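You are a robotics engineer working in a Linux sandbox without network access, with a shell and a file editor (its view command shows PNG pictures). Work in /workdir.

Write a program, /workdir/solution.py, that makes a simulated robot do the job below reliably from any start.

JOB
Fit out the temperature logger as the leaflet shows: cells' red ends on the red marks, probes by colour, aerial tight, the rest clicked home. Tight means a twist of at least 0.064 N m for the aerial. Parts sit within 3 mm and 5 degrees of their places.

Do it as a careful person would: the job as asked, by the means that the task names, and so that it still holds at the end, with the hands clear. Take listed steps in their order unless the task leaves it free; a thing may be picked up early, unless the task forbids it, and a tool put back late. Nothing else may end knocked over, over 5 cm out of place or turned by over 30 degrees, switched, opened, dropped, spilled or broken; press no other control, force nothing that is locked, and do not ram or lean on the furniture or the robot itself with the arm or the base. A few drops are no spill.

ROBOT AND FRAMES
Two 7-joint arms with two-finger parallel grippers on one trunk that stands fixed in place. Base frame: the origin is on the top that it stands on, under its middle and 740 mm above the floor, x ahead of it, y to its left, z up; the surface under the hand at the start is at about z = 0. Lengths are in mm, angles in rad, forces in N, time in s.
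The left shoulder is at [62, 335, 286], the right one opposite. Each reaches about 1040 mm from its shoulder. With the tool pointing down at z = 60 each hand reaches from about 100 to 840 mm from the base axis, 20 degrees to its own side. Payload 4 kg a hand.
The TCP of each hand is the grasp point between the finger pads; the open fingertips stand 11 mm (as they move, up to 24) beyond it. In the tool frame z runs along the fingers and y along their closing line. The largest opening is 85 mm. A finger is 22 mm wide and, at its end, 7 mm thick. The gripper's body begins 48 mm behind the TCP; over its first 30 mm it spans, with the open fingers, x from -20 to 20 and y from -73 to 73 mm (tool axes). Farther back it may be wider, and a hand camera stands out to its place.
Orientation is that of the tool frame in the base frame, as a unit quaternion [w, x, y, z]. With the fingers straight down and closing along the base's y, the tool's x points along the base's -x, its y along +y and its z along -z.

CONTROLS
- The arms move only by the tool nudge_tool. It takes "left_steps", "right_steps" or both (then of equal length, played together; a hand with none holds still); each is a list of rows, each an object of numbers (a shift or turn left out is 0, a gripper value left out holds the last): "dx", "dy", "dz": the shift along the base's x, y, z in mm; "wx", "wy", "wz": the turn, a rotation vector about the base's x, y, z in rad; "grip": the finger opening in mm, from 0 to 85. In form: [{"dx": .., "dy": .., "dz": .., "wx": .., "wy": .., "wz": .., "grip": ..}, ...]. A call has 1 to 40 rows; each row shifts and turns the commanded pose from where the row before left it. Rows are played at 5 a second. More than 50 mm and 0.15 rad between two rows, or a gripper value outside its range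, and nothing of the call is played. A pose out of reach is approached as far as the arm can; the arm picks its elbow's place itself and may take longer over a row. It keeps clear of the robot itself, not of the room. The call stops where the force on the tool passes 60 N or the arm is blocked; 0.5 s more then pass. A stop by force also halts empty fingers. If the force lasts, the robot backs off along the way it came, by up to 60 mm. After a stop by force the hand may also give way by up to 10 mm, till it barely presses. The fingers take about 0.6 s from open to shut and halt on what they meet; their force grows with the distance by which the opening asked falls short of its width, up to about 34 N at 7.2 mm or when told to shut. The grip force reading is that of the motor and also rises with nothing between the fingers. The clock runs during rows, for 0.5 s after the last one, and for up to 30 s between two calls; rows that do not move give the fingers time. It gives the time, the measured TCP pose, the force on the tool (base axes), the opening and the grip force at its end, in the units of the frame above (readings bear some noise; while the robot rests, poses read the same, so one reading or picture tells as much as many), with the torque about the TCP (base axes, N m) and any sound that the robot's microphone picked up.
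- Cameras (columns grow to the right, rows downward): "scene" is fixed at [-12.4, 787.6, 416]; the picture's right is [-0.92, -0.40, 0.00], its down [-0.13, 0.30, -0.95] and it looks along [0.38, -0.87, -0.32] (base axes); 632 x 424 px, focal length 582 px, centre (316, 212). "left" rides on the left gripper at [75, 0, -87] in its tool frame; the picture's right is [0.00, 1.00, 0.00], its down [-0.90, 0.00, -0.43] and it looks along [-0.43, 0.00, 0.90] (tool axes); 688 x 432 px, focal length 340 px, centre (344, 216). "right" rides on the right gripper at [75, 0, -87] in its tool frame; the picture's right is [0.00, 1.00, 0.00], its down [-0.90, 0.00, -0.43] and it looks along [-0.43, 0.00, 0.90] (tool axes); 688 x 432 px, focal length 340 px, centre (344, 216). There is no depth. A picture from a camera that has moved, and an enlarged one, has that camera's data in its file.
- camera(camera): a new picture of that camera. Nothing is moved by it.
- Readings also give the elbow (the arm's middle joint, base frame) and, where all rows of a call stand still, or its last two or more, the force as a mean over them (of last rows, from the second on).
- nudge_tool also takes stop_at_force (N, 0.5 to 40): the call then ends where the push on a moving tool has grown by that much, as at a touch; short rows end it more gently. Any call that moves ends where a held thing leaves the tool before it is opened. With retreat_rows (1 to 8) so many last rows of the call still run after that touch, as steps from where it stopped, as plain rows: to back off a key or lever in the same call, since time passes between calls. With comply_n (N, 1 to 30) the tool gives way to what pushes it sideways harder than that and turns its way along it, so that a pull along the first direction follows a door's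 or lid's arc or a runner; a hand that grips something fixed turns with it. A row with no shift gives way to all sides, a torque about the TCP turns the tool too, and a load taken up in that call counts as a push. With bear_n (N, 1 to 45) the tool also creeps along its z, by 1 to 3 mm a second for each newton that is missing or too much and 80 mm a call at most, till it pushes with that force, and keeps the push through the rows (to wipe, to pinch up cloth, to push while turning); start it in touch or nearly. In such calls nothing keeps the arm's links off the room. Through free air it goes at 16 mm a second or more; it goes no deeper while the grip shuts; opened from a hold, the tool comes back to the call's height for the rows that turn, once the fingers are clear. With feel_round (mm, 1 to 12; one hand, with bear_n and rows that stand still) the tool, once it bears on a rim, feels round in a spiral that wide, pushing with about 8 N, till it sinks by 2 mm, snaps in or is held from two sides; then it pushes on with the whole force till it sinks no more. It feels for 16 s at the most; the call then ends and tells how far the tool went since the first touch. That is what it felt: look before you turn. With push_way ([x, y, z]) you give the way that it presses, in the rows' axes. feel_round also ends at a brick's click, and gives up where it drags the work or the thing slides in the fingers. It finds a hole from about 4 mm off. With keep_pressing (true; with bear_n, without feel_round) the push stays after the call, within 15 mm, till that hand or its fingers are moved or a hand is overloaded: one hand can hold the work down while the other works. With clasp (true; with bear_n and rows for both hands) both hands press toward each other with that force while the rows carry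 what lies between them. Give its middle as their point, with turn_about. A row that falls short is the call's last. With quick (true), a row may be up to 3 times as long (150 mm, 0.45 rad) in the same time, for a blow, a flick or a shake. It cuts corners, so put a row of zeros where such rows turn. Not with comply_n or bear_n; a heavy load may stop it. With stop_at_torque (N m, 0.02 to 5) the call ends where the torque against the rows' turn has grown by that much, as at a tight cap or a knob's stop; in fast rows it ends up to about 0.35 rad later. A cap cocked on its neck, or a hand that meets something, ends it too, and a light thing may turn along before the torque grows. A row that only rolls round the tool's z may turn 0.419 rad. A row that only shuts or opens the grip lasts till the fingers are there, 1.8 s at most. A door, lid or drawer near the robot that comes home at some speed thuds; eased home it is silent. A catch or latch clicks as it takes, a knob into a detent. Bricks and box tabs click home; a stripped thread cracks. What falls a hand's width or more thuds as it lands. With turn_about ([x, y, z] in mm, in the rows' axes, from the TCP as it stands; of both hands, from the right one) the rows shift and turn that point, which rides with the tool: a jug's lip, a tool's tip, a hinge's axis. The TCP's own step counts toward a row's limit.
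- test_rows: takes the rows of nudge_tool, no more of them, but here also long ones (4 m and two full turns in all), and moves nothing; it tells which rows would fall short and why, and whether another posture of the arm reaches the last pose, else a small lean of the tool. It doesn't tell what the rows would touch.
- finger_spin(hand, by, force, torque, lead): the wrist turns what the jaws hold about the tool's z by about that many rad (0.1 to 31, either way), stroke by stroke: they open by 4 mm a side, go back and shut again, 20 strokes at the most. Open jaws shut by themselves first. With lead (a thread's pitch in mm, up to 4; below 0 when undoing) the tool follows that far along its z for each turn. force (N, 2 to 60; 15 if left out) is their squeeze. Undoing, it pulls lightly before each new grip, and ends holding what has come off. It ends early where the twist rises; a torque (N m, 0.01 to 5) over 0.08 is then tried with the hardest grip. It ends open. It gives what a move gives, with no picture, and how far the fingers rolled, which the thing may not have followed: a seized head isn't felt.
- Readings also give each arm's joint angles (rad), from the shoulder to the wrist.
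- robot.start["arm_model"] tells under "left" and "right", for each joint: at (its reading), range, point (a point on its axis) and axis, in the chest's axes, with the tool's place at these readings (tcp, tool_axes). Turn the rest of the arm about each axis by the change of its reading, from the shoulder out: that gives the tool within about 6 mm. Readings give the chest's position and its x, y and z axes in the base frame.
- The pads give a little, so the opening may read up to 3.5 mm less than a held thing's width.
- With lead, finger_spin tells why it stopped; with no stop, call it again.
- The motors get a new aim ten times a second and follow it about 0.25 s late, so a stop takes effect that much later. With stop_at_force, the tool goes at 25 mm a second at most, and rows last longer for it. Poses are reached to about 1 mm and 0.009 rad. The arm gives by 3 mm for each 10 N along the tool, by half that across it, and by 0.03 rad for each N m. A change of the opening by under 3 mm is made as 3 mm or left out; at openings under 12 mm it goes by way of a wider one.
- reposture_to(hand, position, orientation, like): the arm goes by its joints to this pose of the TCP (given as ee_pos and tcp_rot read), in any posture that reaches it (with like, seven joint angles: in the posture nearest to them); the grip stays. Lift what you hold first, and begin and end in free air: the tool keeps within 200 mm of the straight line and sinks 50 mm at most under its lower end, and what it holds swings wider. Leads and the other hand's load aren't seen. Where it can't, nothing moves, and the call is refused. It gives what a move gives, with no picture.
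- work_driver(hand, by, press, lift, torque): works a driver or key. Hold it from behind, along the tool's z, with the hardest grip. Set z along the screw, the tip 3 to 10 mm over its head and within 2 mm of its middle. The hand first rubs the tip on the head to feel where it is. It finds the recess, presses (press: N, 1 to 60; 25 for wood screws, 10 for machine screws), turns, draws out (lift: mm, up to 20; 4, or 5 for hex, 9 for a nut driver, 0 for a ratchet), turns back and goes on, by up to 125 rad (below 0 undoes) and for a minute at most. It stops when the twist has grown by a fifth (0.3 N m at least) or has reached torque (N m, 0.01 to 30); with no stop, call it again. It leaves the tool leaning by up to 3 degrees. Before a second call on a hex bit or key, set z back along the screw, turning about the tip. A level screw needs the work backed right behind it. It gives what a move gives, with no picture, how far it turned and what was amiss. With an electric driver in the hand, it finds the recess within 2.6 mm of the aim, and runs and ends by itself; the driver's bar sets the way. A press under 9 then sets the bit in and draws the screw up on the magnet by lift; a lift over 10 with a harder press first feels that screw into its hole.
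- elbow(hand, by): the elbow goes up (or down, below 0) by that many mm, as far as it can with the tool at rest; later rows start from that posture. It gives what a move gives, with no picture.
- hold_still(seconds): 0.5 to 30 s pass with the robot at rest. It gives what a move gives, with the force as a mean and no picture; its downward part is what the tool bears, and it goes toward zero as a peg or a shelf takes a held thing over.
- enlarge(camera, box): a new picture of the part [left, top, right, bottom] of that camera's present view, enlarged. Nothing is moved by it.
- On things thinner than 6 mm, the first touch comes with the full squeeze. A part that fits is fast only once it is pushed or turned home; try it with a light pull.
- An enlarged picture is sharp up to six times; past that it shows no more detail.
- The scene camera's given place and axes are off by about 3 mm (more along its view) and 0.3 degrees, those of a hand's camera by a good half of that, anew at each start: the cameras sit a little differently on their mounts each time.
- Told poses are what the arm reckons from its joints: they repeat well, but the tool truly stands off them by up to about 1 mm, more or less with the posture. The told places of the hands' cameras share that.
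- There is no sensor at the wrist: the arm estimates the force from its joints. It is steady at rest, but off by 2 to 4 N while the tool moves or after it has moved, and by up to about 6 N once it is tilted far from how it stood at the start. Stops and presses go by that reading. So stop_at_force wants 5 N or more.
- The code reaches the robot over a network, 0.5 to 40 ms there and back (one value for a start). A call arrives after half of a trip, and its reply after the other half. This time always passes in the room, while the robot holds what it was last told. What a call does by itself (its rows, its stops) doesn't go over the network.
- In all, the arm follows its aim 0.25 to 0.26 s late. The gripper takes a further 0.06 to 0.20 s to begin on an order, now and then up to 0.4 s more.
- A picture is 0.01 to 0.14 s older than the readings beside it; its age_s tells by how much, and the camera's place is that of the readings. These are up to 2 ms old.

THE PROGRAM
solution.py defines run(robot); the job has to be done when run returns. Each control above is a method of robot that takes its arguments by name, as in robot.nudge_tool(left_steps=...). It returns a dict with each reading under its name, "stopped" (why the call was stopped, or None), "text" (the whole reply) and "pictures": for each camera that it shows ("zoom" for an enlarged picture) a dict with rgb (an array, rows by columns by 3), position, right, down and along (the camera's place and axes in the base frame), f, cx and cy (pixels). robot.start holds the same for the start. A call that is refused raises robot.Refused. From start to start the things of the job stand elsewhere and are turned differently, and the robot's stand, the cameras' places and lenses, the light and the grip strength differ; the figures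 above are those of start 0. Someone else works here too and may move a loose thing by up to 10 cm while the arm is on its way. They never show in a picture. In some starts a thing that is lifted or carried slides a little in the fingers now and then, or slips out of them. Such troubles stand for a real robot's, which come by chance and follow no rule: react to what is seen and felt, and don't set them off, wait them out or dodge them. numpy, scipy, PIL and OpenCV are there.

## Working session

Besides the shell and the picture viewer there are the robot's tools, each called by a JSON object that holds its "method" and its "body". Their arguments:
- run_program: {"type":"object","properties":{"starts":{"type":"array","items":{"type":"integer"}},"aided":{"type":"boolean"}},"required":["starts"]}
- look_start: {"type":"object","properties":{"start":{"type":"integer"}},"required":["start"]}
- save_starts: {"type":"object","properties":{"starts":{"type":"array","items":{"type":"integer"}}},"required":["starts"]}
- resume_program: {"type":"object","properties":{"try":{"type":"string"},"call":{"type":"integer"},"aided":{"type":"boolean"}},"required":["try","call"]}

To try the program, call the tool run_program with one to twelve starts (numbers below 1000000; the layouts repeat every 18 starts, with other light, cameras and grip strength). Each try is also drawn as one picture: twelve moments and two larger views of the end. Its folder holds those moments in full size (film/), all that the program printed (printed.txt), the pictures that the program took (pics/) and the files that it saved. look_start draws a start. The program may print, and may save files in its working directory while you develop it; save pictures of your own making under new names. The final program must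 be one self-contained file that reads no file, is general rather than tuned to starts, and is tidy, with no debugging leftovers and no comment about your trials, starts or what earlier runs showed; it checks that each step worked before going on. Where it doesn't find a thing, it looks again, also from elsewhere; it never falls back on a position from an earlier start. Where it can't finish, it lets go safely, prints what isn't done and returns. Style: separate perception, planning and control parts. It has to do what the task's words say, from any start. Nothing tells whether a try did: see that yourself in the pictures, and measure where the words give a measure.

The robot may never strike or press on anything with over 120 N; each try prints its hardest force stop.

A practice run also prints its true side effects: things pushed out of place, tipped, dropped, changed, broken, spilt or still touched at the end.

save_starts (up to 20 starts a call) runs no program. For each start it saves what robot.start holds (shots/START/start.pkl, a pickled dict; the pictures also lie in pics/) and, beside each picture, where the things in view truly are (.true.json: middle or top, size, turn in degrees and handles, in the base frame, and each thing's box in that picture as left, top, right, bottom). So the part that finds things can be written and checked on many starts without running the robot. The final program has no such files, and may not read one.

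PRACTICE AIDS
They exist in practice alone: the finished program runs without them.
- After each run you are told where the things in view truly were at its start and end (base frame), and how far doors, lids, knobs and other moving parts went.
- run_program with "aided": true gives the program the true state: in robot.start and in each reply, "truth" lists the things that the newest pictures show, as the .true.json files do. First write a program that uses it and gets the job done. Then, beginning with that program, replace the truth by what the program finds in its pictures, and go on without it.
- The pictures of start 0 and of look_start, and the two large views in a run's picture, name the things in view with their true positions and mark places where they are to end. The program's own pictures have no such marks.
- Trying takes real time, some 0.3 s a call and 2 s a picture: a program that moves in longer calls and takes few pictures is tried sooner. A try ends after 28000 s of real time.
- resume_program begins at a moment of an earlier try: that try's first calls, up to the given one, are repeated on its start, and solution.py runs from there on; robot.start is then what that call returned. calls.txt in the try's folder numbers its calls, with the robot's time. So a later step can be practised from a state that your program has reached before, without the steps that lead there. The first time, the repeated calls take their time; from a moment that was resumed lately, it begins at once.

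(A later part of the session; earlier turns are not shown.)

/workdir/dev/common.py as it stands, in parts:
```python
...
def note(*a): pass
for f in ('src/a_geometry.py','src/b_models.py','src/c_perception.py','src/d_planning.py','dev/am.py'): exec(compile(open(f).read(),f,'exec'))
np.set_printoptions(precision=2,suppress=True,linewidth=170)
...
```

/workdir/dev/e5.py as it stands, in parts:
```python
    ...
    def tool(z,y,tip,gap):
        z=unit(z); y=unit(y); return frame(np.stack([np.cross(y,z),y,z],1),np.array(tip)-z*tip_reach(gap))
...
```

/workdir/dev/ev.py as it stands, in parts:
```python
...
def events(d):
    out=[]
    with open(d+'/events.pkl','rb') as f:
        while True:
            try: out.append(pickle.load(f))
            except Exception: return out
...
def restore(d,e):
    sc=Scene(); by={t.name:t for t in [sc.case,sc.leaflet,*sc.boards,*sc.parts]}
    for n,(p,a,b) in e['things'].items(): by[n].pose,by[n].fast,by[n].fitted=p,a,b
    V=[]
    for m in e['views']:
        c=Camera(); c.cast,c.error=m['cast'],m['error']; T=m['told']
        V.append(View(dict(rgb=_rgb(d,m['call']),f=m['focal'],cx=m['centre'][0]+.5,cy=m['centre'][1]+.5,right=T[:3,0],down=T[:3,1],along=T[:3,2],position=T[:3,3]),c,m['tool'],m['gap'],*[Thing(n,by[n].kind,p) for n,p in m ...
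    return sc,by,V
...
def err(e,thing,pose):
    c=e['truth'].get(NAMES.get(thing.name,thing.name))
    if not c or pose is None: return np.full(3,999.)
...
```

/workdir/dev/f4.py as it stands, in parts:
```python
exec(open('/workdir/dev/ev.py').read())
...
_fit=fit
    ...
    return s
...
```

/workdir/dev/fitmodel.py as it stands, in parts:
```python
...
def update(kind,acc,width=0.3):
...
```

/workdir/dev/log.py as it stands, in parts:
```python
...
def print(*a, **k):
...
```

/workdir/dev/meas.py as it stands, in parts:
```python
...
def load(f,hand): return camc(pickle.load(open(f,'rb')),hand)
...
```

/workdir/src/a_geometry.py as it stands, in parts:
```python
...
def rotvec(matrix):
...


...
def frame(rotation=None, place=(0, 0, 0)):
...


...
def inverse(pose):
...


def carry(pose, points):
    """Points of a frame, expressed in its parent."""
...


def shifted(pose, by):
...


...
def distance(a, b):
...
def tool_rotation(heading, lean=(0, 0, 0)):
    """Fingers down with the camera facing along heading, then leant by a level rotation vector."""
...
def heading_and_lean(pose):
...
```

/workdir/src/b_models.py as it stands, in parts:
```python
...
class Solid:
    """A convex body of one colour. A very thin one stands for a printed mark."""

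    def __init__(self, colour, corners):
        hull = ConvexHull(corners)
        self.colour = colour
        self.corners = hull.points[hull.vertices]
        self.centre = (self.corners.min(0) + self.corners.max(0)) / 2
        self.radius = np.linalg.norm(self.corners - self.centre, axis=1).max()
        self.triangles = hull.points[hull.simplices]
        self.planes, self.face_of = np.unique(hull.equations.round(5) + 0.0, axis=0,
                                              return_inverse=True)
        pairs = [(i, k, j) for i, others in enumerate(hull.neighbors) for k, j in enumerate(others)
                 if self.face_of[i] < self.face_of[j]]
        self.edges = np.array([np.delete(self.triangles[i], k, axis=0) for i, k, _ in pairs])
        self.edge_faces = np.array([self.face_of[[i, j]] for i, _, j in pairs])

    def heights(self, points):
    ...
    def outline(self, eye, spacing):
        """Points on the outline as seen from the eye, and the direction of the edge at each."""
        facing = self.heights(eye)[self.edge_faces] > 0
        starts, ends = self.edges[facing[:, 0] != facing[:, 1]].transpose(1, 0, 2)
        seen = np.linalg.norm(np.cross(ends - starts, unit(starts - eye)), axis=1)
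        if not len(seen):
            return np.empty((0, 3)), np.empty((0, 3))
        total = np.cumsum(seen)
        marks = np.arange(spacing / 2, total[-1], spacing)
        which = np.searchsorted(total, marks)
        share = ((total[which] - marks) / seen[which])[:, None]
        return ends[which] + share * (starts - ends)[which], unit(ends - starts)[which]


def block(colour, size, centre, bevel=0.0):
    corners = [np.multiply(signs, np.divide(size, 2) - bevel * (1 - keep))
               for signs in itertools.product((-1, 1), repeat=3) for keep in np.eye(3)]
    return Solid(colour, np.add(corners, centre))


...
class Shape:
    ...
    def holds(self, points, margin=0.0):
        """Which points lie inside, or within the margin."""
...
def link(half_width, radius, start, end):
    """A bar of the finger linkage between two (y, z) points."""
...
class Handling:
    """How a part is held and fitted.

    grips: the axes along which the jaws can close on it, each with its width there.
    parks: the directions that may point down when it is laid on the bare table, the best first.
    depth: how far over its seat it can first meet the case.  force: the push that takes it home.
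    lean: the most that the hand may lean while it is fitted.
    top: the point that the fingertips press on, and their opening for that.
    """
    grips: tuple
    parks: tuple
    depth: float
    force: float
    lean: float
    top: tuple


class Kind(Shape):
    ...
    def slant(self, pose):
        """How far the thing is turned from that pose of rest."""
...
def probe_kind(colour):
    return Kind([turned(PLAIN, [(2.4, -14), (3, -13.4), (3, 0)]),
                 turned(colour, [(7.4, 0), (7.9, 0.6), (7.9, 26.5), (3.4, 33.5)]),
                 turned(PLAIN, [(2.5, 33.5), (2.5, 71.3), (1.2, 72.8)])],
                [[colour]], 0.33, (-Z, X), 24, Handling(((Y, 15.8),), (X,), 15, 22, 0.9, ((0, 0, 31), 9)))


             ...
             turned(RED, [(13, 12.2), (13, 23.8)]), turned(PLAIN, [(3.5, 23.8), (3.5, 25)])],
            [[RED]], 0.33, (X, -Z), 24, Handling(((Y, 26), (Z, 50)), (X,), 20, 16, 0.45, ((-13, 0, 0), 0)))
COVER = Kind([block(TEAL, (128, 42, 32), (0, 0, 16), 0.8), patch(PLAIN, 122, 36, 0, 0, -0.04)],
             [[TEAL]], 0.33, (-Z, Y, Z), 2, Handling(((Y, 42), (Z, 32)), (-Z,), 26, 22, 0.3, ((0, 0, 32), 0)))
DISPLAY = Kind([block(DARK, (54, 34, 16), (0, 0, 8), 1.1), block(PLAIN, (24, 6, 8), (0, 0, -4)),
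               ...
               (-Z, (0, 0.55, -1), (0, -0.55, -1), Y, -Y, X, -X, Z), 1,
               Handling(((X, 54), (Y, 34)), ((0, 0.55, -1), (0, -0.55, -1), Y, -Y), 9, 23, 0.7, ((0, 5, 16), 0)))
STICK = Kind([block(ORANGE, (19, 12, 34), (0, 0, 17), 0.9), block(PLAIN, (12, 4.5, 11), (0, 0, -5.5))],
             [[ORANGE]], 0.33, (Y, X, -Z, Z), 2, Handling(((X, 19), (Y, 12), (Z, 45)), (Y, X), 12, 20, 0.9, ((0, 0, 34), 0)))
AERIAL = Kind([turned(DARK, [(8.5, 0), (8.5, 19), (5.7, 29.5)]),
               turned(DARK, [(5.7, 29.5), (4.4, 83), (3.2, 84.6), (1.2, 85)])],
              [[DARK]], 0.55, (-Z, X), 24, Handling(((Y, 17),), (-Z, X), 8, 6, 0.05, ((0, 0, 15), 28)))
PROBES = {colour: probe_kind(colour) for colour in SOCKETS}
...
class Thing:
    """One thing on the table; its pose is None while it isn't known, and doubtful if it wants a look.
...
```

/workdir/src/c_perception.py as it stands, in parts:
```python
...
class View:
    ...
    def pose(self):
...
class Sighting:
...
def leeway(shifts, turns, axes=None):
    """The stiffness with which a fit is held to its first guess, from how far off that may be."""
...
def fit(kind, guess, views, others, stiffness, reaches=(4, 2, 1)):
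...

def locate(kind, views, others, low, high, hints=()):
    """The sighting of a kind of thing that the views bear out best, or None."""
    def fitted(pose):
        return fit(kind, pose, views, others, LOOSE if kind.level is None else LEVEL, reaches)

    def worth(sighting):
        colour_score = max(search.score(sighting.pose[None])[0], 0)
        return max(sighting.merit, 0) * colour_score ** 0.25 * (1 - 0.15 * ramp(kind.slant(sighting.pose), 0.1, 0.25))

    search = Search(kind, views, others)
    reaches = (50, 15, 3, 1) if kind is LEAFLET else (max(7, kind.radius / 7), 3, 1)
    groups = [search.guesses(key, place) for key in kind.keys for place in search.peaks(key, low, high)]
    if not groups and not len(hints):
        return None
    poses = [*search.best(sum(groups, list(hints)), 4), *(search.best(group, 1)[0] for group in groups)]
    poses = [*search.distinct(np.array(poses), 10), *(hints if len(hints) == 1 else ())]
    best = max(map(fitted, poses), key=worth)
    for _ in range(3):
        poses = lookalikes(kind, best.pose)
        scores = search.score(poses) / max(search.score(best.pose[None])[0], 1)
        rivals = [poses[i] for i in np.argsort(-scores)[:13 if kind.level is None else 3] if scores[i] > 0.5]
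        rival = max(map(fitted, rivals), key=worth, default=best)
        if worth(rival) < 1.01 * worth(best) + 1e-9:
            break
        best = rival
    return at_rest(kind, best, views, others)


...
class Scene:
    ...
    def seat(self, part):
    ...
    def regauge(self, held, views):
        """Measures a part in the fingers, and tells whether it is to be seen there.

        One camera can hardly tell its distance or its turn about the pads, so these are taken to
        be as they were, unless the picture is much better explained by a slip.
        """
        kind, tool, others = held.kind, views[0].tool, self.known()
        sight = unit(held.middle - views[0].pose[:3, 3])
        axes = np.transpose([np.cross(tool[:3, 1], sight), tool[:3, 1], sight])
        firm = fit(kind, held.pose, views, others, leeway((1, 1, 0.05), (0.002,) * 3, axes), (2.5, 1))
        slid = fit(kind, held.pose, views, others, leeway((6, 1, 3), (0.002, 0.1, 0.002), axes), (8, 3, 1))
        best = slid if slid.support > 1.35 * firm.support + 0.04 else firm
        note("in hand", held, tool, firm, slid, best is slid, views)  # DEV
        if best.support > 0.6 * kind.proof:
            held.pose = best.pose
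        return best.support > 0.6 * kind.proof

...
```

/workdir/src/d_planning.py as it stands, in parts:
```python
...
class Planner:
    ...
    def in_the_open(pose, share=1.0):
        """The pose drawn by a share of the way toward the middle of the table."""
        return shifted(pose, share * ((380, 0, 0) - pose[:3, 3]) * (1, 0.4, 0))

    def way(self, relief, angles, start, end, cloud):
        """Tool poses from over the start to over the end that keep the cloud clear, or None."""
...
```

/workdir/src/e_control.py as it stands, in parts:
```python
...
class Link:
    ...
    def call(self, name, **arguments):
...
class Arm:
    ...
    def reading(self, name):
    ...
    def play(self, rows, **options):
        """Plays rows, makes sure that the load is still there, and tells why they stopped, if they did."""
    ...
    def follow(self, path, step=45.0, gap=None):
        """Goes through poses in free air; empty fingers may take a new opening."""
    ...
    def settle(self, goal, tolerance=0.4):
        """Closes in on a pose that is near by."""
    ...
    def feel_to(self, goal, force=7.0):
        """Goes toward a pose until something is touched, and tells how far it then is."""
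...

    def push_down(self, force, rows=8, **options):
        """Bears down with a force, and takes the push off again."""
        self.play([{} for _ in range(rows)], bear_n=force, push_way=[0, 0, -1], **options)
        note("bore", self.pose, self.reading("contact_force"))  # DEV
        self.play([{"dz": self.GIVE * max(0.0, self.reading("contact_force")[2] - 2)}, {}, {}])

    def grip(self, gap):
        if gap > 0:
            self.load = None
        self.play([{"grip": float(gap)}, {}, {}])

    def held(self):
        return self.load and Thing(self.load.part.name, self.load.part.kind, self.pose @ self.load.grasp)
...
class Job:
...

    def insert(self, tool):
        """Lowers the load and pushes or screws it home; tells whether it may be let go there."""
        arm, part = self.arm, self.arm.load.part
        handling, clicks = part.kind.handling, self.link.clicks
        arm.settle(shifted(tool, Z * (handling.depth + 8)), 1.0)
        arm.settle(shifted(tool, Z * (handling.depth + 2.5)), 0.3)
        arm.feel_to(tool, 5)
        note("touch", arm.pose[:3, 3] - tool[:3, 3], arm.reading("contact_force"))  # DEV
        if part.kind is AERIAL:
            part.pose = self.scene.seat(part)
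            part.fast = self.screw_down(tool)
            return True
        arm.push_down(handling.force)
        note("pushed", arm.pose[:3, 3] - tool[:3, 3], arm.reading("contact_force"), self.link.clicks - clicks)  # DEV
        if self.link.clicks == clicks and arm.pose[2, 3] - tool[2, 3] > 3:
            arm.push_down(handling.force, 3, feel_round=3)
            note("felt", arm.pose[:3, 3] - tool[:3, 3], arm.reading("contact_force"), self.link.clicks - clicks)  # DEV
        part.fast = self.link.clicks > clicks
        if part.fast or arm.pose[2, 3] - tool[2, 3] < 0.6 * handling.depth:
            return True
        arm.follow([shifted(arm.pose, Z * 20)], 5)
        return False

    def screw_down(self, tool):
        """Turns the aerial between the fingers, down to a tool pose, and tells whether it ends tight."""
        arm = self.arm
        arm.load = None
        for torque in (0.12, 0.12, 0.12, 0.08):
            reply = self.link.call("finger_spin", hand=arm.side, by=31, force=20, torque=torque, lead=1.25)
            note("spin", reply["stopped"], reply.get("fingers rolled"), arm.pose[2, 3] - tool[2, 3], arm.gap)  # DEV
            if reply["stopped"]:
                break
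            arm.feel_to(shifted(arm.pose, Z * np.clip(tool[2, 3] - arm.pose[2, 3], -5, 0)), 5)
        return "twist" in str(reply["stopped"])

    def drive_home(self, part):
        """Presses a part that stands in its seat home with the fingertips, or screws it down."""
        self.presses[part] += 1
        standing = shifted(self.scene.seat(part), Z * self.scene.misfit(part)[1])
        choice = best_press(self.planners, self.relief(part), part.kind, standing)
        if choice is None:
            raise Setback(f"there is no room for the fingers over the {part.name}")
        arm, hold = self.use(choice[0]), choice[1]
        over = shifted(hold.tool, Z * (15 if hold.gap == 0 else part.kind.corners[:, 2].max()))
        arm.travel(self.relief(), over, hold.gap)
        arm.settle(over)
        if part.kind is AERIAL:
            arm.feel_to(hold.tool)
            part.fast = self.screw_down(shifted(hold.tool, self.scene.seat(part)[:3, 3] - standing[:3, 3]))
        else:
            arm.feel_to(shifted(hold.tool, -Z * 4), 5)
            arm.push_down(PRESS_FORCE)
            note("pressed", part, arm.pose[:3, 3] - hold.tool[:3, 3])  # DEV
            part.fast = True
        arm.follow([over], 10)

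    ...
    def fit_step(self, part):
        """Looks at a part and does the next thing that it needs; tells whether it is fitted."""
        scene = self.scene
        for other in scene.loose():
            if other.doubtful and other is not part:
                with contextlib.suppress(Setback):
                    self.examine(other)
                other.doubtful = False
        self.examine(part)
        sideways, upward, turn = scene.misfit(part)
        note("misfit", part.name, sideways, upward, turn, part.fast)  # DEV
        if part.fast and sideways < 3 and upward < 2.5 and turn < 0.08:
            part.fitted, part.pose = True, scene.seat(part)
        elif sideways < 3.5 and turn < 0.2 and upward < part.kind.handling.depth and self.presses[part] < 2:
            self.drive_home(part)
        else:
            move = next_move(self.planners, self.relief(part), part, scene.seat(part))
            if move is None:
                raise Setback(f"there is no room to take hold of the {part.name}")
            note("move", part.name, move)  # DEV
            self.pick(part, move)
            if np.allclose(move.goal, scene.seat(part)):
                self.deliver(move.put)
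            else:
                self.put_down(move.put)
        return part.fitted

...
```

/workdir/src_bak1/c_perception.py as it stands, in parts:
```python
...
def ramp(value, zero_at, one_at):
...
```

View /workdir/view/a.jpg

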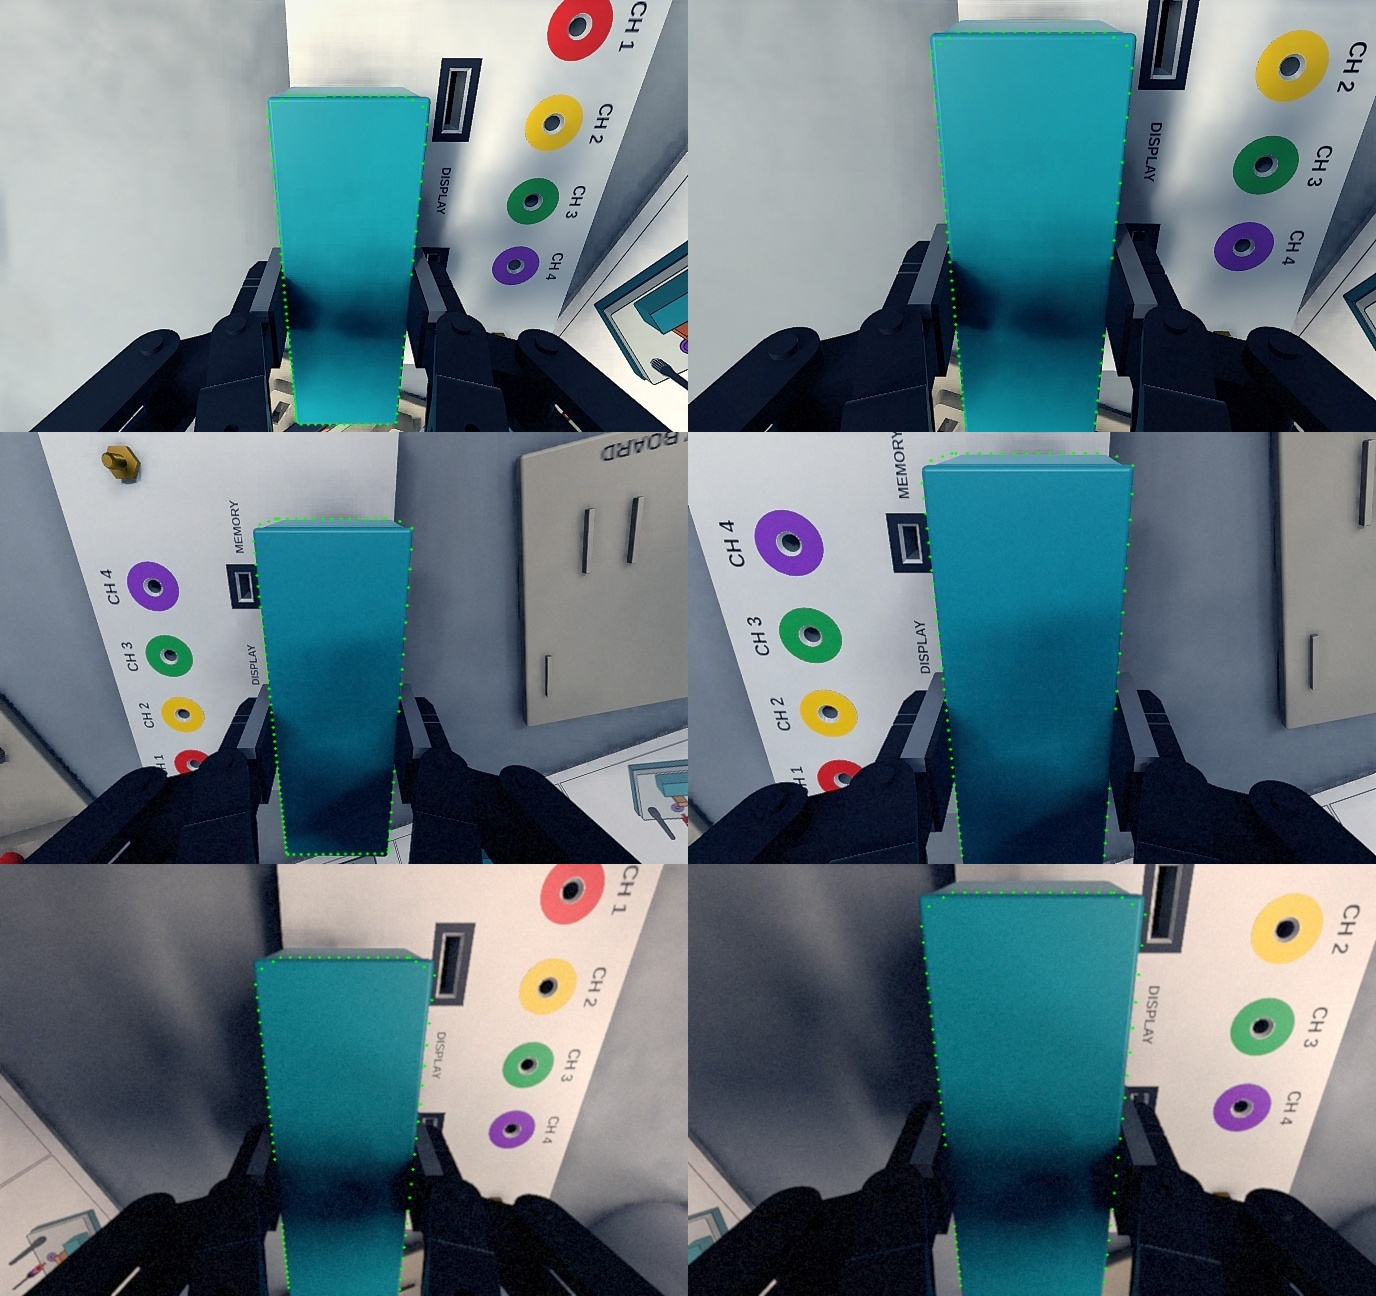

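```bash
cd /workdir && cat > dev/f5.py <<'EOF'
exec(open('/workdir/dev/ev.py').read())
# replays all events of one thing with and without a change
for d in sorted(glob.glob('/workdir/runs/01[69]_start*'))[int(sys.argv[1])::2]:
    out=[]
    for e in events(d):
        if e['name']!='cover' or len(e['views'])>3: continue
        r=[]
        for g in (0,0.2):
            COVER.solids[0].glancing=g
            sc,by,V=restore(d,e); th=by[e['name']]; res={}
            def note(tag,*a):
                if tag=='in hand': b=a[3] if a[4] else a[2]; res.update(pose=b.pose,support=b.support)
                else: res.update(pose=a[1],support=a[2])
            if e['what']=='regauge': th=Thing('cover',COVER,e['held'])
            getattr(sc,e['what'])(th,V,*e['k']['a'],**e['k']['kw'])
            E=err(e,th,res['pose'])@res['pose'][:3,:3]; r.append('%.1f,%.1f,%.1f/%.2f'%(*E,res['support']))
        out.append(f"{e['what'][0]}{len(V)} "+'>'.join(r))
    print(d[-2:],' | '.join(out),flush=True)
EOF
python - <<'EOF'
def sub(path, old, new, count=1):
    s=open(path).read(); assert s.count(old)>=1, (path, old[:60]); open(path,'w').write(s.replace(old,new,count))
M='src/b_models.py'
sub(M,'''    """A convex body of one colour. A very thin one stands for a printed mark."""

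    def __init__(self, colour, corners):
        hull = ConvexHull(corners)
        self.colour = colour
''','''    """A convex body of one colour. A very thin one stands for a printed mark.

    A glossy face loses its colour when it is seen at less than the glancing angle.
    """

    def __init__(self, colour, corners, glancing=0.0):
        hull = ConvexHull(corners)
        self.colour, self.glancing = colour, glancing
''')
sub(M,'''[self.edge_faces] > 0
''','''[self.edge_faces] > self.glancing * np.linalg.norm(eye - self.centre)
''')
sub(M,'''def block(colour, size, centre, bevel=0.0):''','''def block(colour, size, centre, bevel=0.0, glancing=0.0):''')
sub(M,'''Solid(colour, np.add(corners, centre))''','''Solid(colour, np.add(corners, centre), glancing)''')
sub(M,'''(0, 0, 16), 0.8), patch''','''(0, 0, 16), 0.8, 0.2), patch''')
sub('src/d_planning.py','''        """The pose drawn by a share of the way toward the middle of the table."""
        return shifted(pose, share * ((380, 0, 0) - pose[:3, 3]) * (1, 0.4, 0))
''','''        """The pose drawn toward the middle of the table and set upright, both by a share of the way."""
        heading, lean = heading_and_lean(pose)
        return frame(tool_rotation(heading, (1 - share) * lean),
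                     pose[:3, 3] + share * ((380, 0, 0) - pose[:3, 3]) * (1, 0.4, 0))
''')
V='src/c_perception.py'
sub(V,'''        return max(sighting.merit, 0) * colour_score ** 0.25 * (1 - 0.15 * ramp(kind.slant(sighting.pose), 0.1, 0.25))
''','''        return max(sighting.merit, 0) * colour_score ** 0.25 * plausibility(kind, sighting.pose, others)
''')
sub(V,'''def locate(kind''','''def plausibility(kind, pose, others):
    """One for a thing at rest, less for one that leans, and zero for one inside another of its kind."""
    core = carry(pose, kind.centre + 0.7 * (kind.cloud - kind.centre))
    overlap = sum(kind.holds(carry(inverse(other.pose), core)).mean() for other in others if other.kind is kind)
    return ramp(overlap, 0.3, 0.05) * (1 - 0.15 * ramp(kind.slant(pose), 0.1, 0.25))


def locate(kind''')
EOF
python dev/f4.py 019_start74 36 | head -14
export OMP_NUM_THREADS=1; python dev/f5.py 0 > /tmp/o1 & python dev/f5.py 1 > /tmp/o2; wait; cat /tmp/o1 /tmp/o2; python dev/w1.py 019 | grep start | cut -c1-170
```

```text
tilt 79 -> 88 [19.4  7.8  0.7] 0.62 330 merit 139
tilt 95 -> 94 [ 0.6 -0.4  0.2] 0.70 348 merit 175
tilt 78 -> 94 [ 0.6 -0.3  0.2] 0.69 349 merit 172
tilt 6 -> 17 [-16.3 -11.4 -16.4] 0.23 229 merit 6
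tilt 92 -> 90 [ 18.1  -3.  -28.1] 0.34 79 merit 11
tilt 90 -> 94 [ 0.6 -0.4  0.2] 0.70 347 merit 173
tilt 90 -> 90 [19.1  7.8  0.9] 0.63 321 merit 139
hint
tilt 90 -> 94 [ 0.6 -0.4  0.2] 0.70 348 merit 175
tilt 90 -> 94 [ 0.6 -0.3  0.2] 0.69 350 merit 173
54 t3 -0.1,-0.5,-0.0/0.69>0.2,-0.5,0.3/0.72 | f3 -0.2,0.4,0.5/0.54>-0.2,0.7,0.5/0.57 | t1 1.9,0.5,0.5/0.62>1.1,0.5,0.5/0.70 | r1 2.5,0.9,1.5/0.63>1.6,0.9,0.8/0.68 | t3 0.1,0.1,1.1/0.62>0.1,0.1,1.2/0.62 | t3 0.3,0.1,1.4/0.51>0.3,-0.0,1.5/0.49
59 t3 -0.6,-0.1,0.8/0.56>-0.5,0.6,0.8/0.63 | f3 -0.4,0.1,1.5/0.62>-0.4,0.1,1.5/0.62 | t1 0.1,-0.1,1.4/0.72>0.1,-0.1,1.4/0.79 | r1 1.0,-0.5,1.9/0.56>0.9,-0.6,1.9/0.72 | t3 0.0,0.3,1.9/0.73>0.0,0.3,1.9/0.74 | t2 -0.3,-0.5,1.7/0.76>-0.2,-0.4,1.8/0.82
73 t3 -0.9,0.3,-0.7/0.64>-0.8,0.2,-0.8/0.66 | f3 1.0,-0.2,-0.4/0.61>0.8,-0.5,0.2/0.70 | t1 -2.0,0.1,-0.5/0.51>0.5,0.1,-0.4/0.59 | r2 -2.0,0.5,-0.0/0.67>-0.8,0.6,-1.0/0.70 | t3 -0.1,-0.6,-0.7/0.68>-0.1,-0.6,-0.9/0.68 | t2 0.3,-1.3,0.2/0.76>0.3,-1.3,0.2/0.85
75 t3 -1.3,0.4,-0.7/0.71>-1.3,0.4,-0.6/0.69 | f3 -1.1,0.9,-0.5/0.64>-1.1,0.9,-0.4/0.64 | t1 -0.1,1.1,-0.5/0.69>-0.0,1.0,-0.5/0.80 | r2 0.1,0.1,-1.0/0.57>-0.2,0.1,-1.2/0.71 | t3 -0.3,1.0,-0.5/0.69>-0.3,1.0,-0.4/0.69 | t3 0.5,-0.2,-0.0/0.73>0.5,-0.2,0.1/0.75
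78 f3 0.2,0.3,-0.7/0.73>0.5,0.1,-0.1/0.73 | t1 0.8,0.7,-0.6/0.75>1.3,0.5,-0.7/0.78 | r2 3.7,0.7,-2.3/0.71>-5.0,0.9,0.0/0.52 | t3 0.2,0.8,-0.6/0.75>0.1,0.9,-0.4/0.75 | t1 -0.4,0.9,-1.0/0.83>-0.3,0.8,-0.8/0.83
80 t3 1.2,0.8,1.6/0.69>0.5,0.3,2.4/0.71 | f3 -0.7,-0.8,1.1/0.59>0.8,0.7,1.2/0.57 | t1 -0.1,-0.6,1.1/0.66>0.3,-0.7,1.0/0.71 | r2 -0.1,-0.5,0.5/0.41>-0.4,-0.5,0.3/0.49 | t3 -0.3,1.5,0.7/0.65>-0.3,1.5,0.7/0.65 | t2 0.4,0.4,1.2/0.65>0.4,0.5,1.3/0.66
85 t3 -0.5,-0.6,0.8/0.75>-0.5,-0.6,1.0/0.79 | f3 0.8,1.0,0.6/0.70>0.8,1.0,0.8/0.76 | t1 -2.4,1.0,0.5/0.68>-0.5,1.0,0.5/0.82 | r2 -3.8,0.2,1.0/0.54>-2.9,0.2,0.4/0.53 | t3 0.0,-0.3,1.0/0.68>0.0,-0.3,1.0/0.76 | t2 0.4,-0.3,0.3/0.67>0.5,-0.3,0.3/0.72
55 t3 -0.5,0.4,1.5/0.71>-0.6,0.4,1.4/0.73 | f3 -0.3,0.5,1.3/0.63>-0.3,0.6,1.5/0.63 | f3 0.3,-0.4,1.1/0.62>-0.2,0.6,1.4/0.63 | f3 0.4,-0.4,1.2/0.61>-0.4,0.5,1.4/0.62 | f3 0.3,-0.4,1.3/0.63>0.2,-0.6,1.6/0.63 | t1 0.3,-0.5,1.3/0.71>-0.2,-0.4,1.3/0.74 | r1 0.7,-0.0,0.9/0.55>0.5,-0.0,1.1/0.71 | t3 0.1,-0.2,1.2/0.66>0.1,-0.2,1.2/0.68
70 t3 0.8,0.4,-0.0/0.74>0.9,0.4,0.2/0.77 | f3 0.9,0.1,0.3/0.63>0.8,-0.0,0.4/0.63 | t1 0.1,0.5,0.3/0.68>0.3,0.5,0.3/0.80 | r1 -0.0,0.5,0.5/0.58>-0.0,0.5,0.4/0.75 | t3 0.0,0.4,0.7/0.61>0.1,0.5,0.8/0.60 | t1 -0.4,0.5,0.1/0.69>-0.5,0.6,0.1/0.64
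74 f3 -0.1,-0.3,-0.2/0.68>-0.1,0.2,0.5/0.73 | t1 0.2,-0.4,-0.2/0.70>0.2,-0.4,-0.2/0.72 | r2 0.0,0.1,-0.6/0.55>0.0,0.1,-0.6/0.58 | t3 -0.1,0.0,-0.1/0.67>-0.1,0.0,-0.1/0.74
76 t3 1.3,0.3,-0.5/0.71>1.3,0.8,-1.1/0.72 | f3 1.0,-0.1,-0.4/0.71>1.2,0.1,-0.1/0.70 | t1 -1.3,-0.2,-0.5/0.66>0.1,-0.2,-0.5/0.76 | r2 -2.5,0.5,0.3/0.56>-0.7,0.7,-1.0/0.59 | t3 0.4,0.5,0.1/0.72>0.4,0.5,0.1/0.72
79 f3 -0.1,0.8,-1.0/0.58>0.0,-1.1,-0.8/0.69 | t1 -0.9,1.4,-1.2/0.64>-0.9,1.4,-1.2/0.72 | r2 -1.0,0.1,-1.1/0.45>-0.9,0.1,-1.2/0.52 | t3 -1.5,0.1,-0.8/0.58>-1.4,0.1,-0.6/0.58
81 t3 -0.6,-0.7,0.3/0.74>-0.6,-0.5,0.6/0.78 | f3 -0.2,-0.7,0.3/0.63>-0.1,-0.8,0.5/0.64 | t1 0.8,-0.8,0.2/0.71>0.8,-0.8,0.2/0.83 | r2 -0.1,-0.4,0.6/0.48>1.1,-0.5,0.4/0.47 | r2 -0.3,-0.1,0.4/0.42>-1.4,-0.2,-0.3/0.45 | t3 -0.1,0.4,0.6/0.65>-0.2,0.4,0.6/0.73 | t3 -0.2,-0.5,0.5/0.56>-0.2,-0.5,0.6/0.57
73 339 False start [ 448. -415.   36.] h/lean -131.0 [ 36. -45.] goal [168. 144.  96.] -21.0 [-12. -31.] turns 0 way 35
73 368 False start [ 448. -415.   37.] h/lean -131.0 [ 35. -46.] goal [168. 144.  96.] -21.0 [-12. -31.] turns 0 way 35
73 394 False start [ 449. -417.   36.] h/lean -132.0 [ 35. -46.] goal [168. 144.  96.] -21.0 [-12. -31.] turns 0 way 35
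73 466 False start [ 552. -451.  171.] h/lean -90.0 [0. 0.] goal [ 461. -401.  124.] 46.0 [ 0. -0.] turns -1 way 39
74 363 False start [ 454. -416.   35.] h/lean -135.0 [ 40. -40.] goal [192.  75.  93.] 114.0 [31. 14.] turns 0 way 28
78 295 True start [ 370. -429.  122.] h/lean 120.0 [0. 0.] goal [ 415. -468.   54.] -135.0 [ 40. -40.] turns 0 way 23
79 132 True start [317. 371. 128.] h/lean 60.0 [-0.  0.] goal [302. 477. 125.] 60.0 [ 0. -0.] turns 0 way 5
85 335 False start [ 452. -396.   36.] h/lean -135.0 [ 40. -40.] goal [216.  -8.  94.] -73.0 [-32. -10.] turns 0 way 23
```

```bash
cd /workdir && python - <<'EOF'
V='src/c_perception.py'
s=open(V).read()
a=s.index('        firm = fit(kind, held.pose'); b=s.index('        if best.support > 0.6 * kind.proof:')
s=s[:a]+'''        firm, *sunk = (fit(kind, shifted(held.pose, -Z * drop), views, others,
                           leeway((1, 1, 0.05), (0.002,) * 3, axes), (2.5, 1)) for drop in (0, 3, 6, 9, 12))
        slid = max(sunk, key=lambda sighting: sighting.support)
        best = slid if slid.support > 1.15 * firm.support + 0.03 else firm
        swung = fit(kind, best.pose, views, others, leeway((6, 1, 3), (0.002, 0.1, 0.002), axes), (8, 3, 1))
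        best = swung if swung.support > 1.35 * best.support + 0.04 else best
        note("in hand", held, tool, firm, slid if best is firm else best, best is not firm, views)  # DEV
'''+s[b:]
open(V,'w').write(s)
EOF
cat > dev/h3.py <<'EOF'
exec(open('/workdir/dev/ev.py').read())
for d in sorted(glob.glob('/workdir/runs/%s_start*'%os.environ.get('PAT','01[69]')))[int(sys.argv[1])::2]:
    E=events(d); out=[]
    for i,e in enumerate(E):
        if e['what']!='regauge': continue
        sc,by,V=restore(d,e); _,_,W=restore(d,E[i+1]); kind=by[e['name']].kind
        held=Thing(e['name'],kind,e['held'])
        for v in W: v.hand[1:]=[Thing(e['name'],kind,e['held'])]
        def note(tag,held,tool,firm,best,took,views):
            f=lambda s:'%s%.2f'%(err(e,held,s.pose).round(1),s.support)
            if took: out.append(f"{e['name']} {f(firm)}>{f(best)} ry{np.degrees(rotvec(best.pose@inverse(held.pose))@tool[:3,1]):.0f}")
            elif np.abs(err(e,held,firm.pose)).max()>3.3: out.append(f"({e['name']} {f(firm)} not {f(best)})")
        sc.regauge(held,W)
    print(d[-2:],' | '.join(out),flush=True)
EOF
export OMP_NUM_THREADS=1; python dev/h3.py 0 > /tmp/o1 & python dev/h3.py 1 > /tmp/o2; wait; cat /tmp/o1 /tmp/o2
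```

```text
54 
59 (memory stick [-2.8 -0.6  3.9]0.28 not [-2.4 -0.6  2.1]0.25) | (aerial [ 0.5 -0.1  3.3]0.74 not [ 1.1 -0.8  1.2]0.73)
73 
75 
78 cover [-0.6  5.1  0. ]0.52>[ 1.2 -1.  -1.2]0.72 ry-0
80 
85 
55 
70 
74 
76 
79 
81 cover [-2.5 -0.7  8.6]0.29>[-2.6  1.5  0.2]0.48 ry-0
```

```bash
cd /workdir && sed -n 422,426p runs/019_start75/calls.txt; cat > solution.py <<'EOF'
import numpy as np
def run(robot):
    def show(tag, r):
        p = robot.camera(camera='right')
        t = [t for t in p.get('truth', []) if 'aerial' in t['name']][0]
        print(tag, str(r.get('stopped'))[:110], r.get('heard'), r['right_ee_pos'], r['right_contact_force'], 'gap', r['right_finger_gap'], 'A', t['centre'], 'tilt', t['tilt'], t['foot_top_z'])
        return r
    def go(p, **k):
        r = robot.hold_still(seconds=0.5)
        d = np.array(p) - r['right_ee_pos']; n = int(np.abs(d).max() // 2.5) + 1
        return robot.nudge_tool(right_steps=[dict(dx=d[0]/n, dy=d[1]/n, dz=d[2]/n)] * n + [{}, {}], **k)
    show('start', robot.start)
    for dx, dy in ((0, 0), (3, 0), (-1.5, 0), (1, 2.5), (1, -2.5)):
        for _ in range(2): go((222.1 + dx, 87.9 + dy, 90))
        show(f'touch {dx} {dy}', go((222.1 + dx, 87.9 + dy, 78.2), stop_at_force=5))
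        r = show('felt', robot.nudge_tool(right_steps=[{}] * 3, bear_n=8, push_way=[0, 0, -1], feel_round=3))
        robot.nudge_tool(right_steps=[{'dz': 5}, {'dz': 5}, {}, {}])
EOF
```

```text
422 662.4 s nudge_tool
423 663.5 s nudge_tool
424 664.7 s nudge_tool
425 727.8 s finger_spin
426 728.9 s nudge_tool
```

{"method": "resume_program", "body": {"try": "019_start75", "call": 423, "aided": true}}

```text
start 75: the program ran to its end; ended at 754 s after 51 calls; force stops 0; side effects: lg aerial is still touched; picture: runs/020_start75/film.png
truly, at the start (base frame, mm): logger case middle [278.0, 12.0, 29.0], turned 100.0 degrees; lithium cell middle [341.0, 291.0, 23.0], turned -12.0 degrees; lithium cell middle [317.0, 195.0, 23.0], turned 0.0 degrees; battery cover middle [413.0, 241.0, 26.0], turned -102.0 degrees; display module middle [278.0, -184.0, 17.0], turned 16.0 degrees; memory stick middle [438.0, -170.0, 13.0], turned 80.0 degrees; aerial middle [373.0, -311.0, 53.0], turned -78.0 degrees; red probe middle [411.0, -232.0, 55.0], turned -78.0 degrees; yellow probe middle [427.0, -306.0, 55.0], turned -78.0 degrees; green probe middle [403.0, -195.0, 55.0], turned -78.0 degrees; purple probe middle [419.0, -269.0, 55.0], turned -78.0 degrees; logger leaflet middle [606.0, -29.0, 133.0], turned -97.0 degrees; battery board middle [368.0, 250.0, 7.0], turned -102.0 degrees
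truly, at the end (base frame, mm): logger case middle [276.0, 10.0, 29.0], turned 102.0 degrees; lithium cell middle [318.0, 48.0, 49.0], turned 102.0 degrees; lithium cell middle [330.0, -8.0, 49.0], turned 101.0 degrees; battery cover middle [324.0, 20.0, 52.0], turned -78.0 degrees; display module middle [290.0, -43.0, 40.0], turned 102.0 degrees; memory stick middle [273.0, 40.0, 48.0], turned 102.0 degrees; aerial middle [232.0, 88.0, 94.0], turned -72.0 degrees; red probe middle [411.0, -232.0, 55.0], turned -78.0 degrees; yellow probe middle [427.0, -306.0, 55.0], turned -78.0 degrees; green probe middle [403.0, -195.0, 55.0], turned -78.0 degrees; purple probe middle [419.0, -269.0, 55.0], turned -78.0 degrees; battery board middle [368.0, 250.0, 7.0], turned -102.0 degrees; probe board middle [359.0, -263.0, 13.0], turned -78.0 degrees; logger leaflet middle [606.0, -29.0, 133.0], turned -97.0 degrees
start None None [222.0, 87.7, 88.5] [0.4, 1.4, 1.1] gap 15.3 A [223.0, 87.0, 90.0] tilt 1 [48.0, 133.0]
touch 0 0 stopped in row 4 (right hand): the force on the tool changed by as much as was asked; the commanded pose now l None [221.8, 87.3, 87.0] [1.7, 1.8, 1.0] gap 15.3 A [223.0, 87.0, 89.0] tilt 1 [46.0, 131.0]
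felt stopped in row 3 (right hand): it sank and bears again, or is held from two sides; the commanded pose is now t None [220.0, 86.2, 84.7] [-0.4, -0.7, 2.9] gap 14.0 A [221.0, 86.0, 85.0] tilt 0 [42.0, 127.0]
touch 3 0 stopped in row 3 (right hand): the force on the tool changed by as much as was asked; the commanded pose now l None [223.6, 87.2, 89.8] [0.0, 0.0, 1.9] gap 11.6 A [226.0, 87.0, 85.0] tilt 7 [42.0, 129.0]
felt stopped in row 3 (right hand): it sank and bears again, or is held from two sides; the commanded pose is now t None [219.7, 85.8, 89.2] [0.6, 0.5, 1.2] gap 11.6 A [220.0, 85.0, 85.0] tilt 0 [42.0, 127.0]
touch -1.5 0 stopped in row 2 (right hand): the force on the tool changed by as much as was asked; the commanded pose now l None [219.7, 86.0, 89.3] [-0.4, -1.4, 2.6] gap 11.6 A [219.0, 85.0, 85.0] tilt 0 [42.0, 127.0]
felt stopped in row 3 (right hand): it sank and bears again, or is held from two sides; the commanded pose is now t None [219.0, 84.9, 89.4] [0.5, 2.4, 1.5] gap 11.6 A [219.0, 85.0, 85.0] tilt 0 [42.0, 127.0]
touch 1 2.5 stopped in row 3 (right hand): the force on the tool changed by as much as was asked; the commanded pose now l None [222.9, 91.4, 94.8] [1.6, 1.3, 4.1] gap 11.6 A [224.0, 91.0, 90.0] tilt 6 [47.0, 133.0]
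felt stopped in row 3 (right hand): it sank and bears again, or is held from two sides; the commanded pose is now t None [222.3, 95.6, 85.9] [1.5, 0.6, 1.2] gap 11.6 A [222.0, 95.0, 81.0] tilt 0 [39.0, 124.0]
touch 1 -2.5 stopped in row 3 (right hand): the force on the tool changed by as much as was asked; the commanded pose now l None [227.2, 87.7, 93.5] [0.9, 0.5, 2.5] gap 11.6 A [231.0, 88.0, 89.0] tilt 11 [45.0, 133.0]
felt None None [228.0, 88.3, 93.0] [1.7, 1.4, 8.3] gap 11.6 A [233.0, 89.0, 88.0] tilt 14 [44.0, 132.0]
```

```bash
cd /workdir && python - <<'EOF'
def sub(path, old, new, count=1):
    s=open(path).read(); assert s.count(old)>=1, (path, old[:60]); open(path,'w').write(s.replace(old,new,count))
M='src/b_models.py'
sub(M,'''    depth: how far over its seat it can first meet the case.  force: the push that takes it home.
    lean: the most that the hand may lean while it is fitted.
''','''    depth: how far over its seat it can first meet the case.
    entry: how far over its seat it meets nothing if it is well aimed.
    force: the push that takes it home.  lean: the most that the hand may lean while it is fitted.
''')
sub(M,'''    depth: float
''','''    depth: float
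    entry: float
''')
sub(M,'(X,), 15, 22, 0.9','(X,), 15, 9, 22, 0.9')
sub(M,'(X,), 20, 16, 0.45','(X,), 20, 12, 16, 0.45')
sub(M,'(-Z,), 26, 22, 0.3','(-Z,), 26, 22, 22, 0.3')
sub(M,'Y, -Y), 9, 23, 0.7','Y, -Y), 9, 8, 23, 0.7')
sub(M,'(Y, X), 12, 20, 0.9','(Y, X), 12, 8, 20, 0.9')
sub(M,'(-Z, X), 8, 6, 0.05','(-Z, X), 8, 6, 8, 0.05')
C='src/e_control.py'
s=open(C).read()
a=s.index('    def push_down(self'); b=s.index('    def grip(self')
s=s[:a]+'''    def push_down(self, force, rows=8, **options):
        """Bears down with a force, takes the push off again, and tells how the push ended."""
        stopped = self.play([{} for _ in range(rows)], bear_n=force, push_way=[0, 0, -1], **options)
        note("bore", self.pose, self.reading("contact_force"))  # DEV
        self.play([{"dz": self.GIVE * max(0.0, self.reading("contact_force")[2] - 2)}, {}, {}])
        return str(stopped)

    def feel_in(self, force):
        """Feels round on a rim for the hole, pushes in, and tells whether it found one."""
        return "sank" in self.push_down(force, 3, feel_round=3)

'''+s[b:]
a=s.index('    def insert(self'); b=s.index('    def drive_home(self')
s=s[:a]+'''    def insert(self, tool):
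        """Lowers the load and pushes or screws it home; tells whether it may be let go there."""
        arm, part = self.arm, self.arm.load.part
        handling = part.kind.handling
        arm.settle(shifted(tool, Z * (handling.depth + 8)), 1.0)
        arm.settle(shifted(tool, Z * (handling.depth + 2.5)), 0.3)
        clicks = self.link.clicks
        on_rim = arm.feel_to(tool, 5) > handling.entry
        note("touch", arm.pose[:3, 3] - tool[:3, 3], arm.reading("contact_force"))  # DEV
        if on_rim:
            on_rim = not arm.feel_in(handling.force)
            note("felt", arm.pose[:3, 3] - tool[:3, 3], arm.reading("contact_force"), self.link.clicks - clicks)  # DEV
        if part.kind is AERIAL:
            entered = not on_rim
            if entered:
                part.pose = self.scene.seat(part)
                part.fast = self.screw_down(tool)
        else:
            if self.link.clicks == clicks:
                arm.push_down(handling.force)
                note("pushed", arm.pose[:3, 3] - tool[:3, 3], arm.reading("contact_force"), self.link.clicks - clicks)  # DEV
            if self.link.clicks == clicks and distance(arm.pose, tool) > 3:
                arm.feel_in(handling.force)
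                note("felt", arm.pose[:3, 3] - tool[:3, 3], arm.reading("contact_force"), self.link.clicks - clicks)  # DEV
            part.fast = self.link.clicks > clicks
            entered = part.fast or arm.pose[2, 3] - tool[2, 3] < 0.6 * handling.depth
        if not entered:
            arm.follow([shifted(arm.pose, Z * 20)], 5)
        return entered

    def screw_down(self, tool):
        """Turns the aerial between the fingers, down to a tool pose, and tells whether it ends tight."""
        arm = self.arm
        arm.grip(25)
        for rise, torque in ((3, 0.12), (0, 0.12), (0, 0.12), (0, 0.08)):
            arm.feel_to(shifted(arm.pose, Z * min(0, tool[2, 3] + rise - arm.pose[2, 3])), 5)
            reply = self.link.call("finger_spin", hand=arm.side, by=31, force=20, torque=torque, lead=1.0)
            note("spin", reply["stopped"], reply.get("fingers rolled"), arm.pose[2, 3] - tool[2, 3], arm.gap)  # DEV
            if reply["stopped"]:
                break
        return "twist" in str(reply["stopped"])

'''+s[b:]
open(C,'w').write(s)
sub(C,'''        elif sideways < 3.5 and turn < 0.2 and upward < part.kind.handling.depth and self.presses[part] < 2:
''','''        elif sideways < 3.5 and turn < 0.2 and upward < part.kind.handling.depth and (
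                self.presses[part] < 2 or part.kind is AERIAL and upward < 5):
''')
EOF
grep -h "feel_round" -A0 runs/01[69]_*/trace.txt | sed -E 's/.*gap [0-9.]+//' | sort | uniq -c; grep -h "reply nudge_tool.*\(sank\|snap.*stopped\|felt\|feel\)" runs/01[69]_*/log.txt | sed -E 's/^\[[^]]*\] //' | cut -c1-330 | sort | uniq | head -12
```

```text
      1   
      2  snap stopped in row 3 (left hand): it sank and bears again, or is held from two sides; the comm
      5  snap stopped in row 3 (right hand): it sank and bears again, or is held from two sides; the com
      7 --
reply nudge_tool snap stopped in row 3 (left hand): it sank and bears again, or is held from two sides; the commanded pose is now the measured one {'the left tool went since the first touch': [-0.5, 4.8, -11.3]} 
reply nudge_tool snap stopped in row 3 (left hand): it sank and bears again, or is held from two sides; the commanded pose is now the measured one {'the left tool went since the first touch': [1.4, -2.0, -5.5]} 
reply nudge_tool snap stopped in row 3 (right hand): it sank and bears again, or is held from two sides; the commanded pose is now the measured one {'the right tool went since the first touch': [-0.4, -0.1, -9.4]} 
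reply nudge_tool snap stopped in row 3 (right hand): it sank and bears again, or is held from two sides; the commanded pose is now the measured one {'the right tool went since the first touch': [-0.4, -1.3, -9.2]} 
reply nudge_tool snap stopped in row 3 (right hand): it sank and bears again, or is held from two sides; the commanded pose is now the measured one {'the right tool went since the first touch': [-0.5, -0.4, -12.1]} 
reply nudge_tool snap stopped in row 3 (right hand): it sank and bears again, or is held from two sides; the commanded pose is now the measured one {'the right tool went since the first touch': [-0.8, -1.1, -8.6]} 
reply nudge_tool snap stopped in row 3 (right hand): it sank and bears again, or is held from two sides; the commanded pose is now the measured one {'the right tool went since the first touch': [0.5, -1.2, -9.8]} 
```

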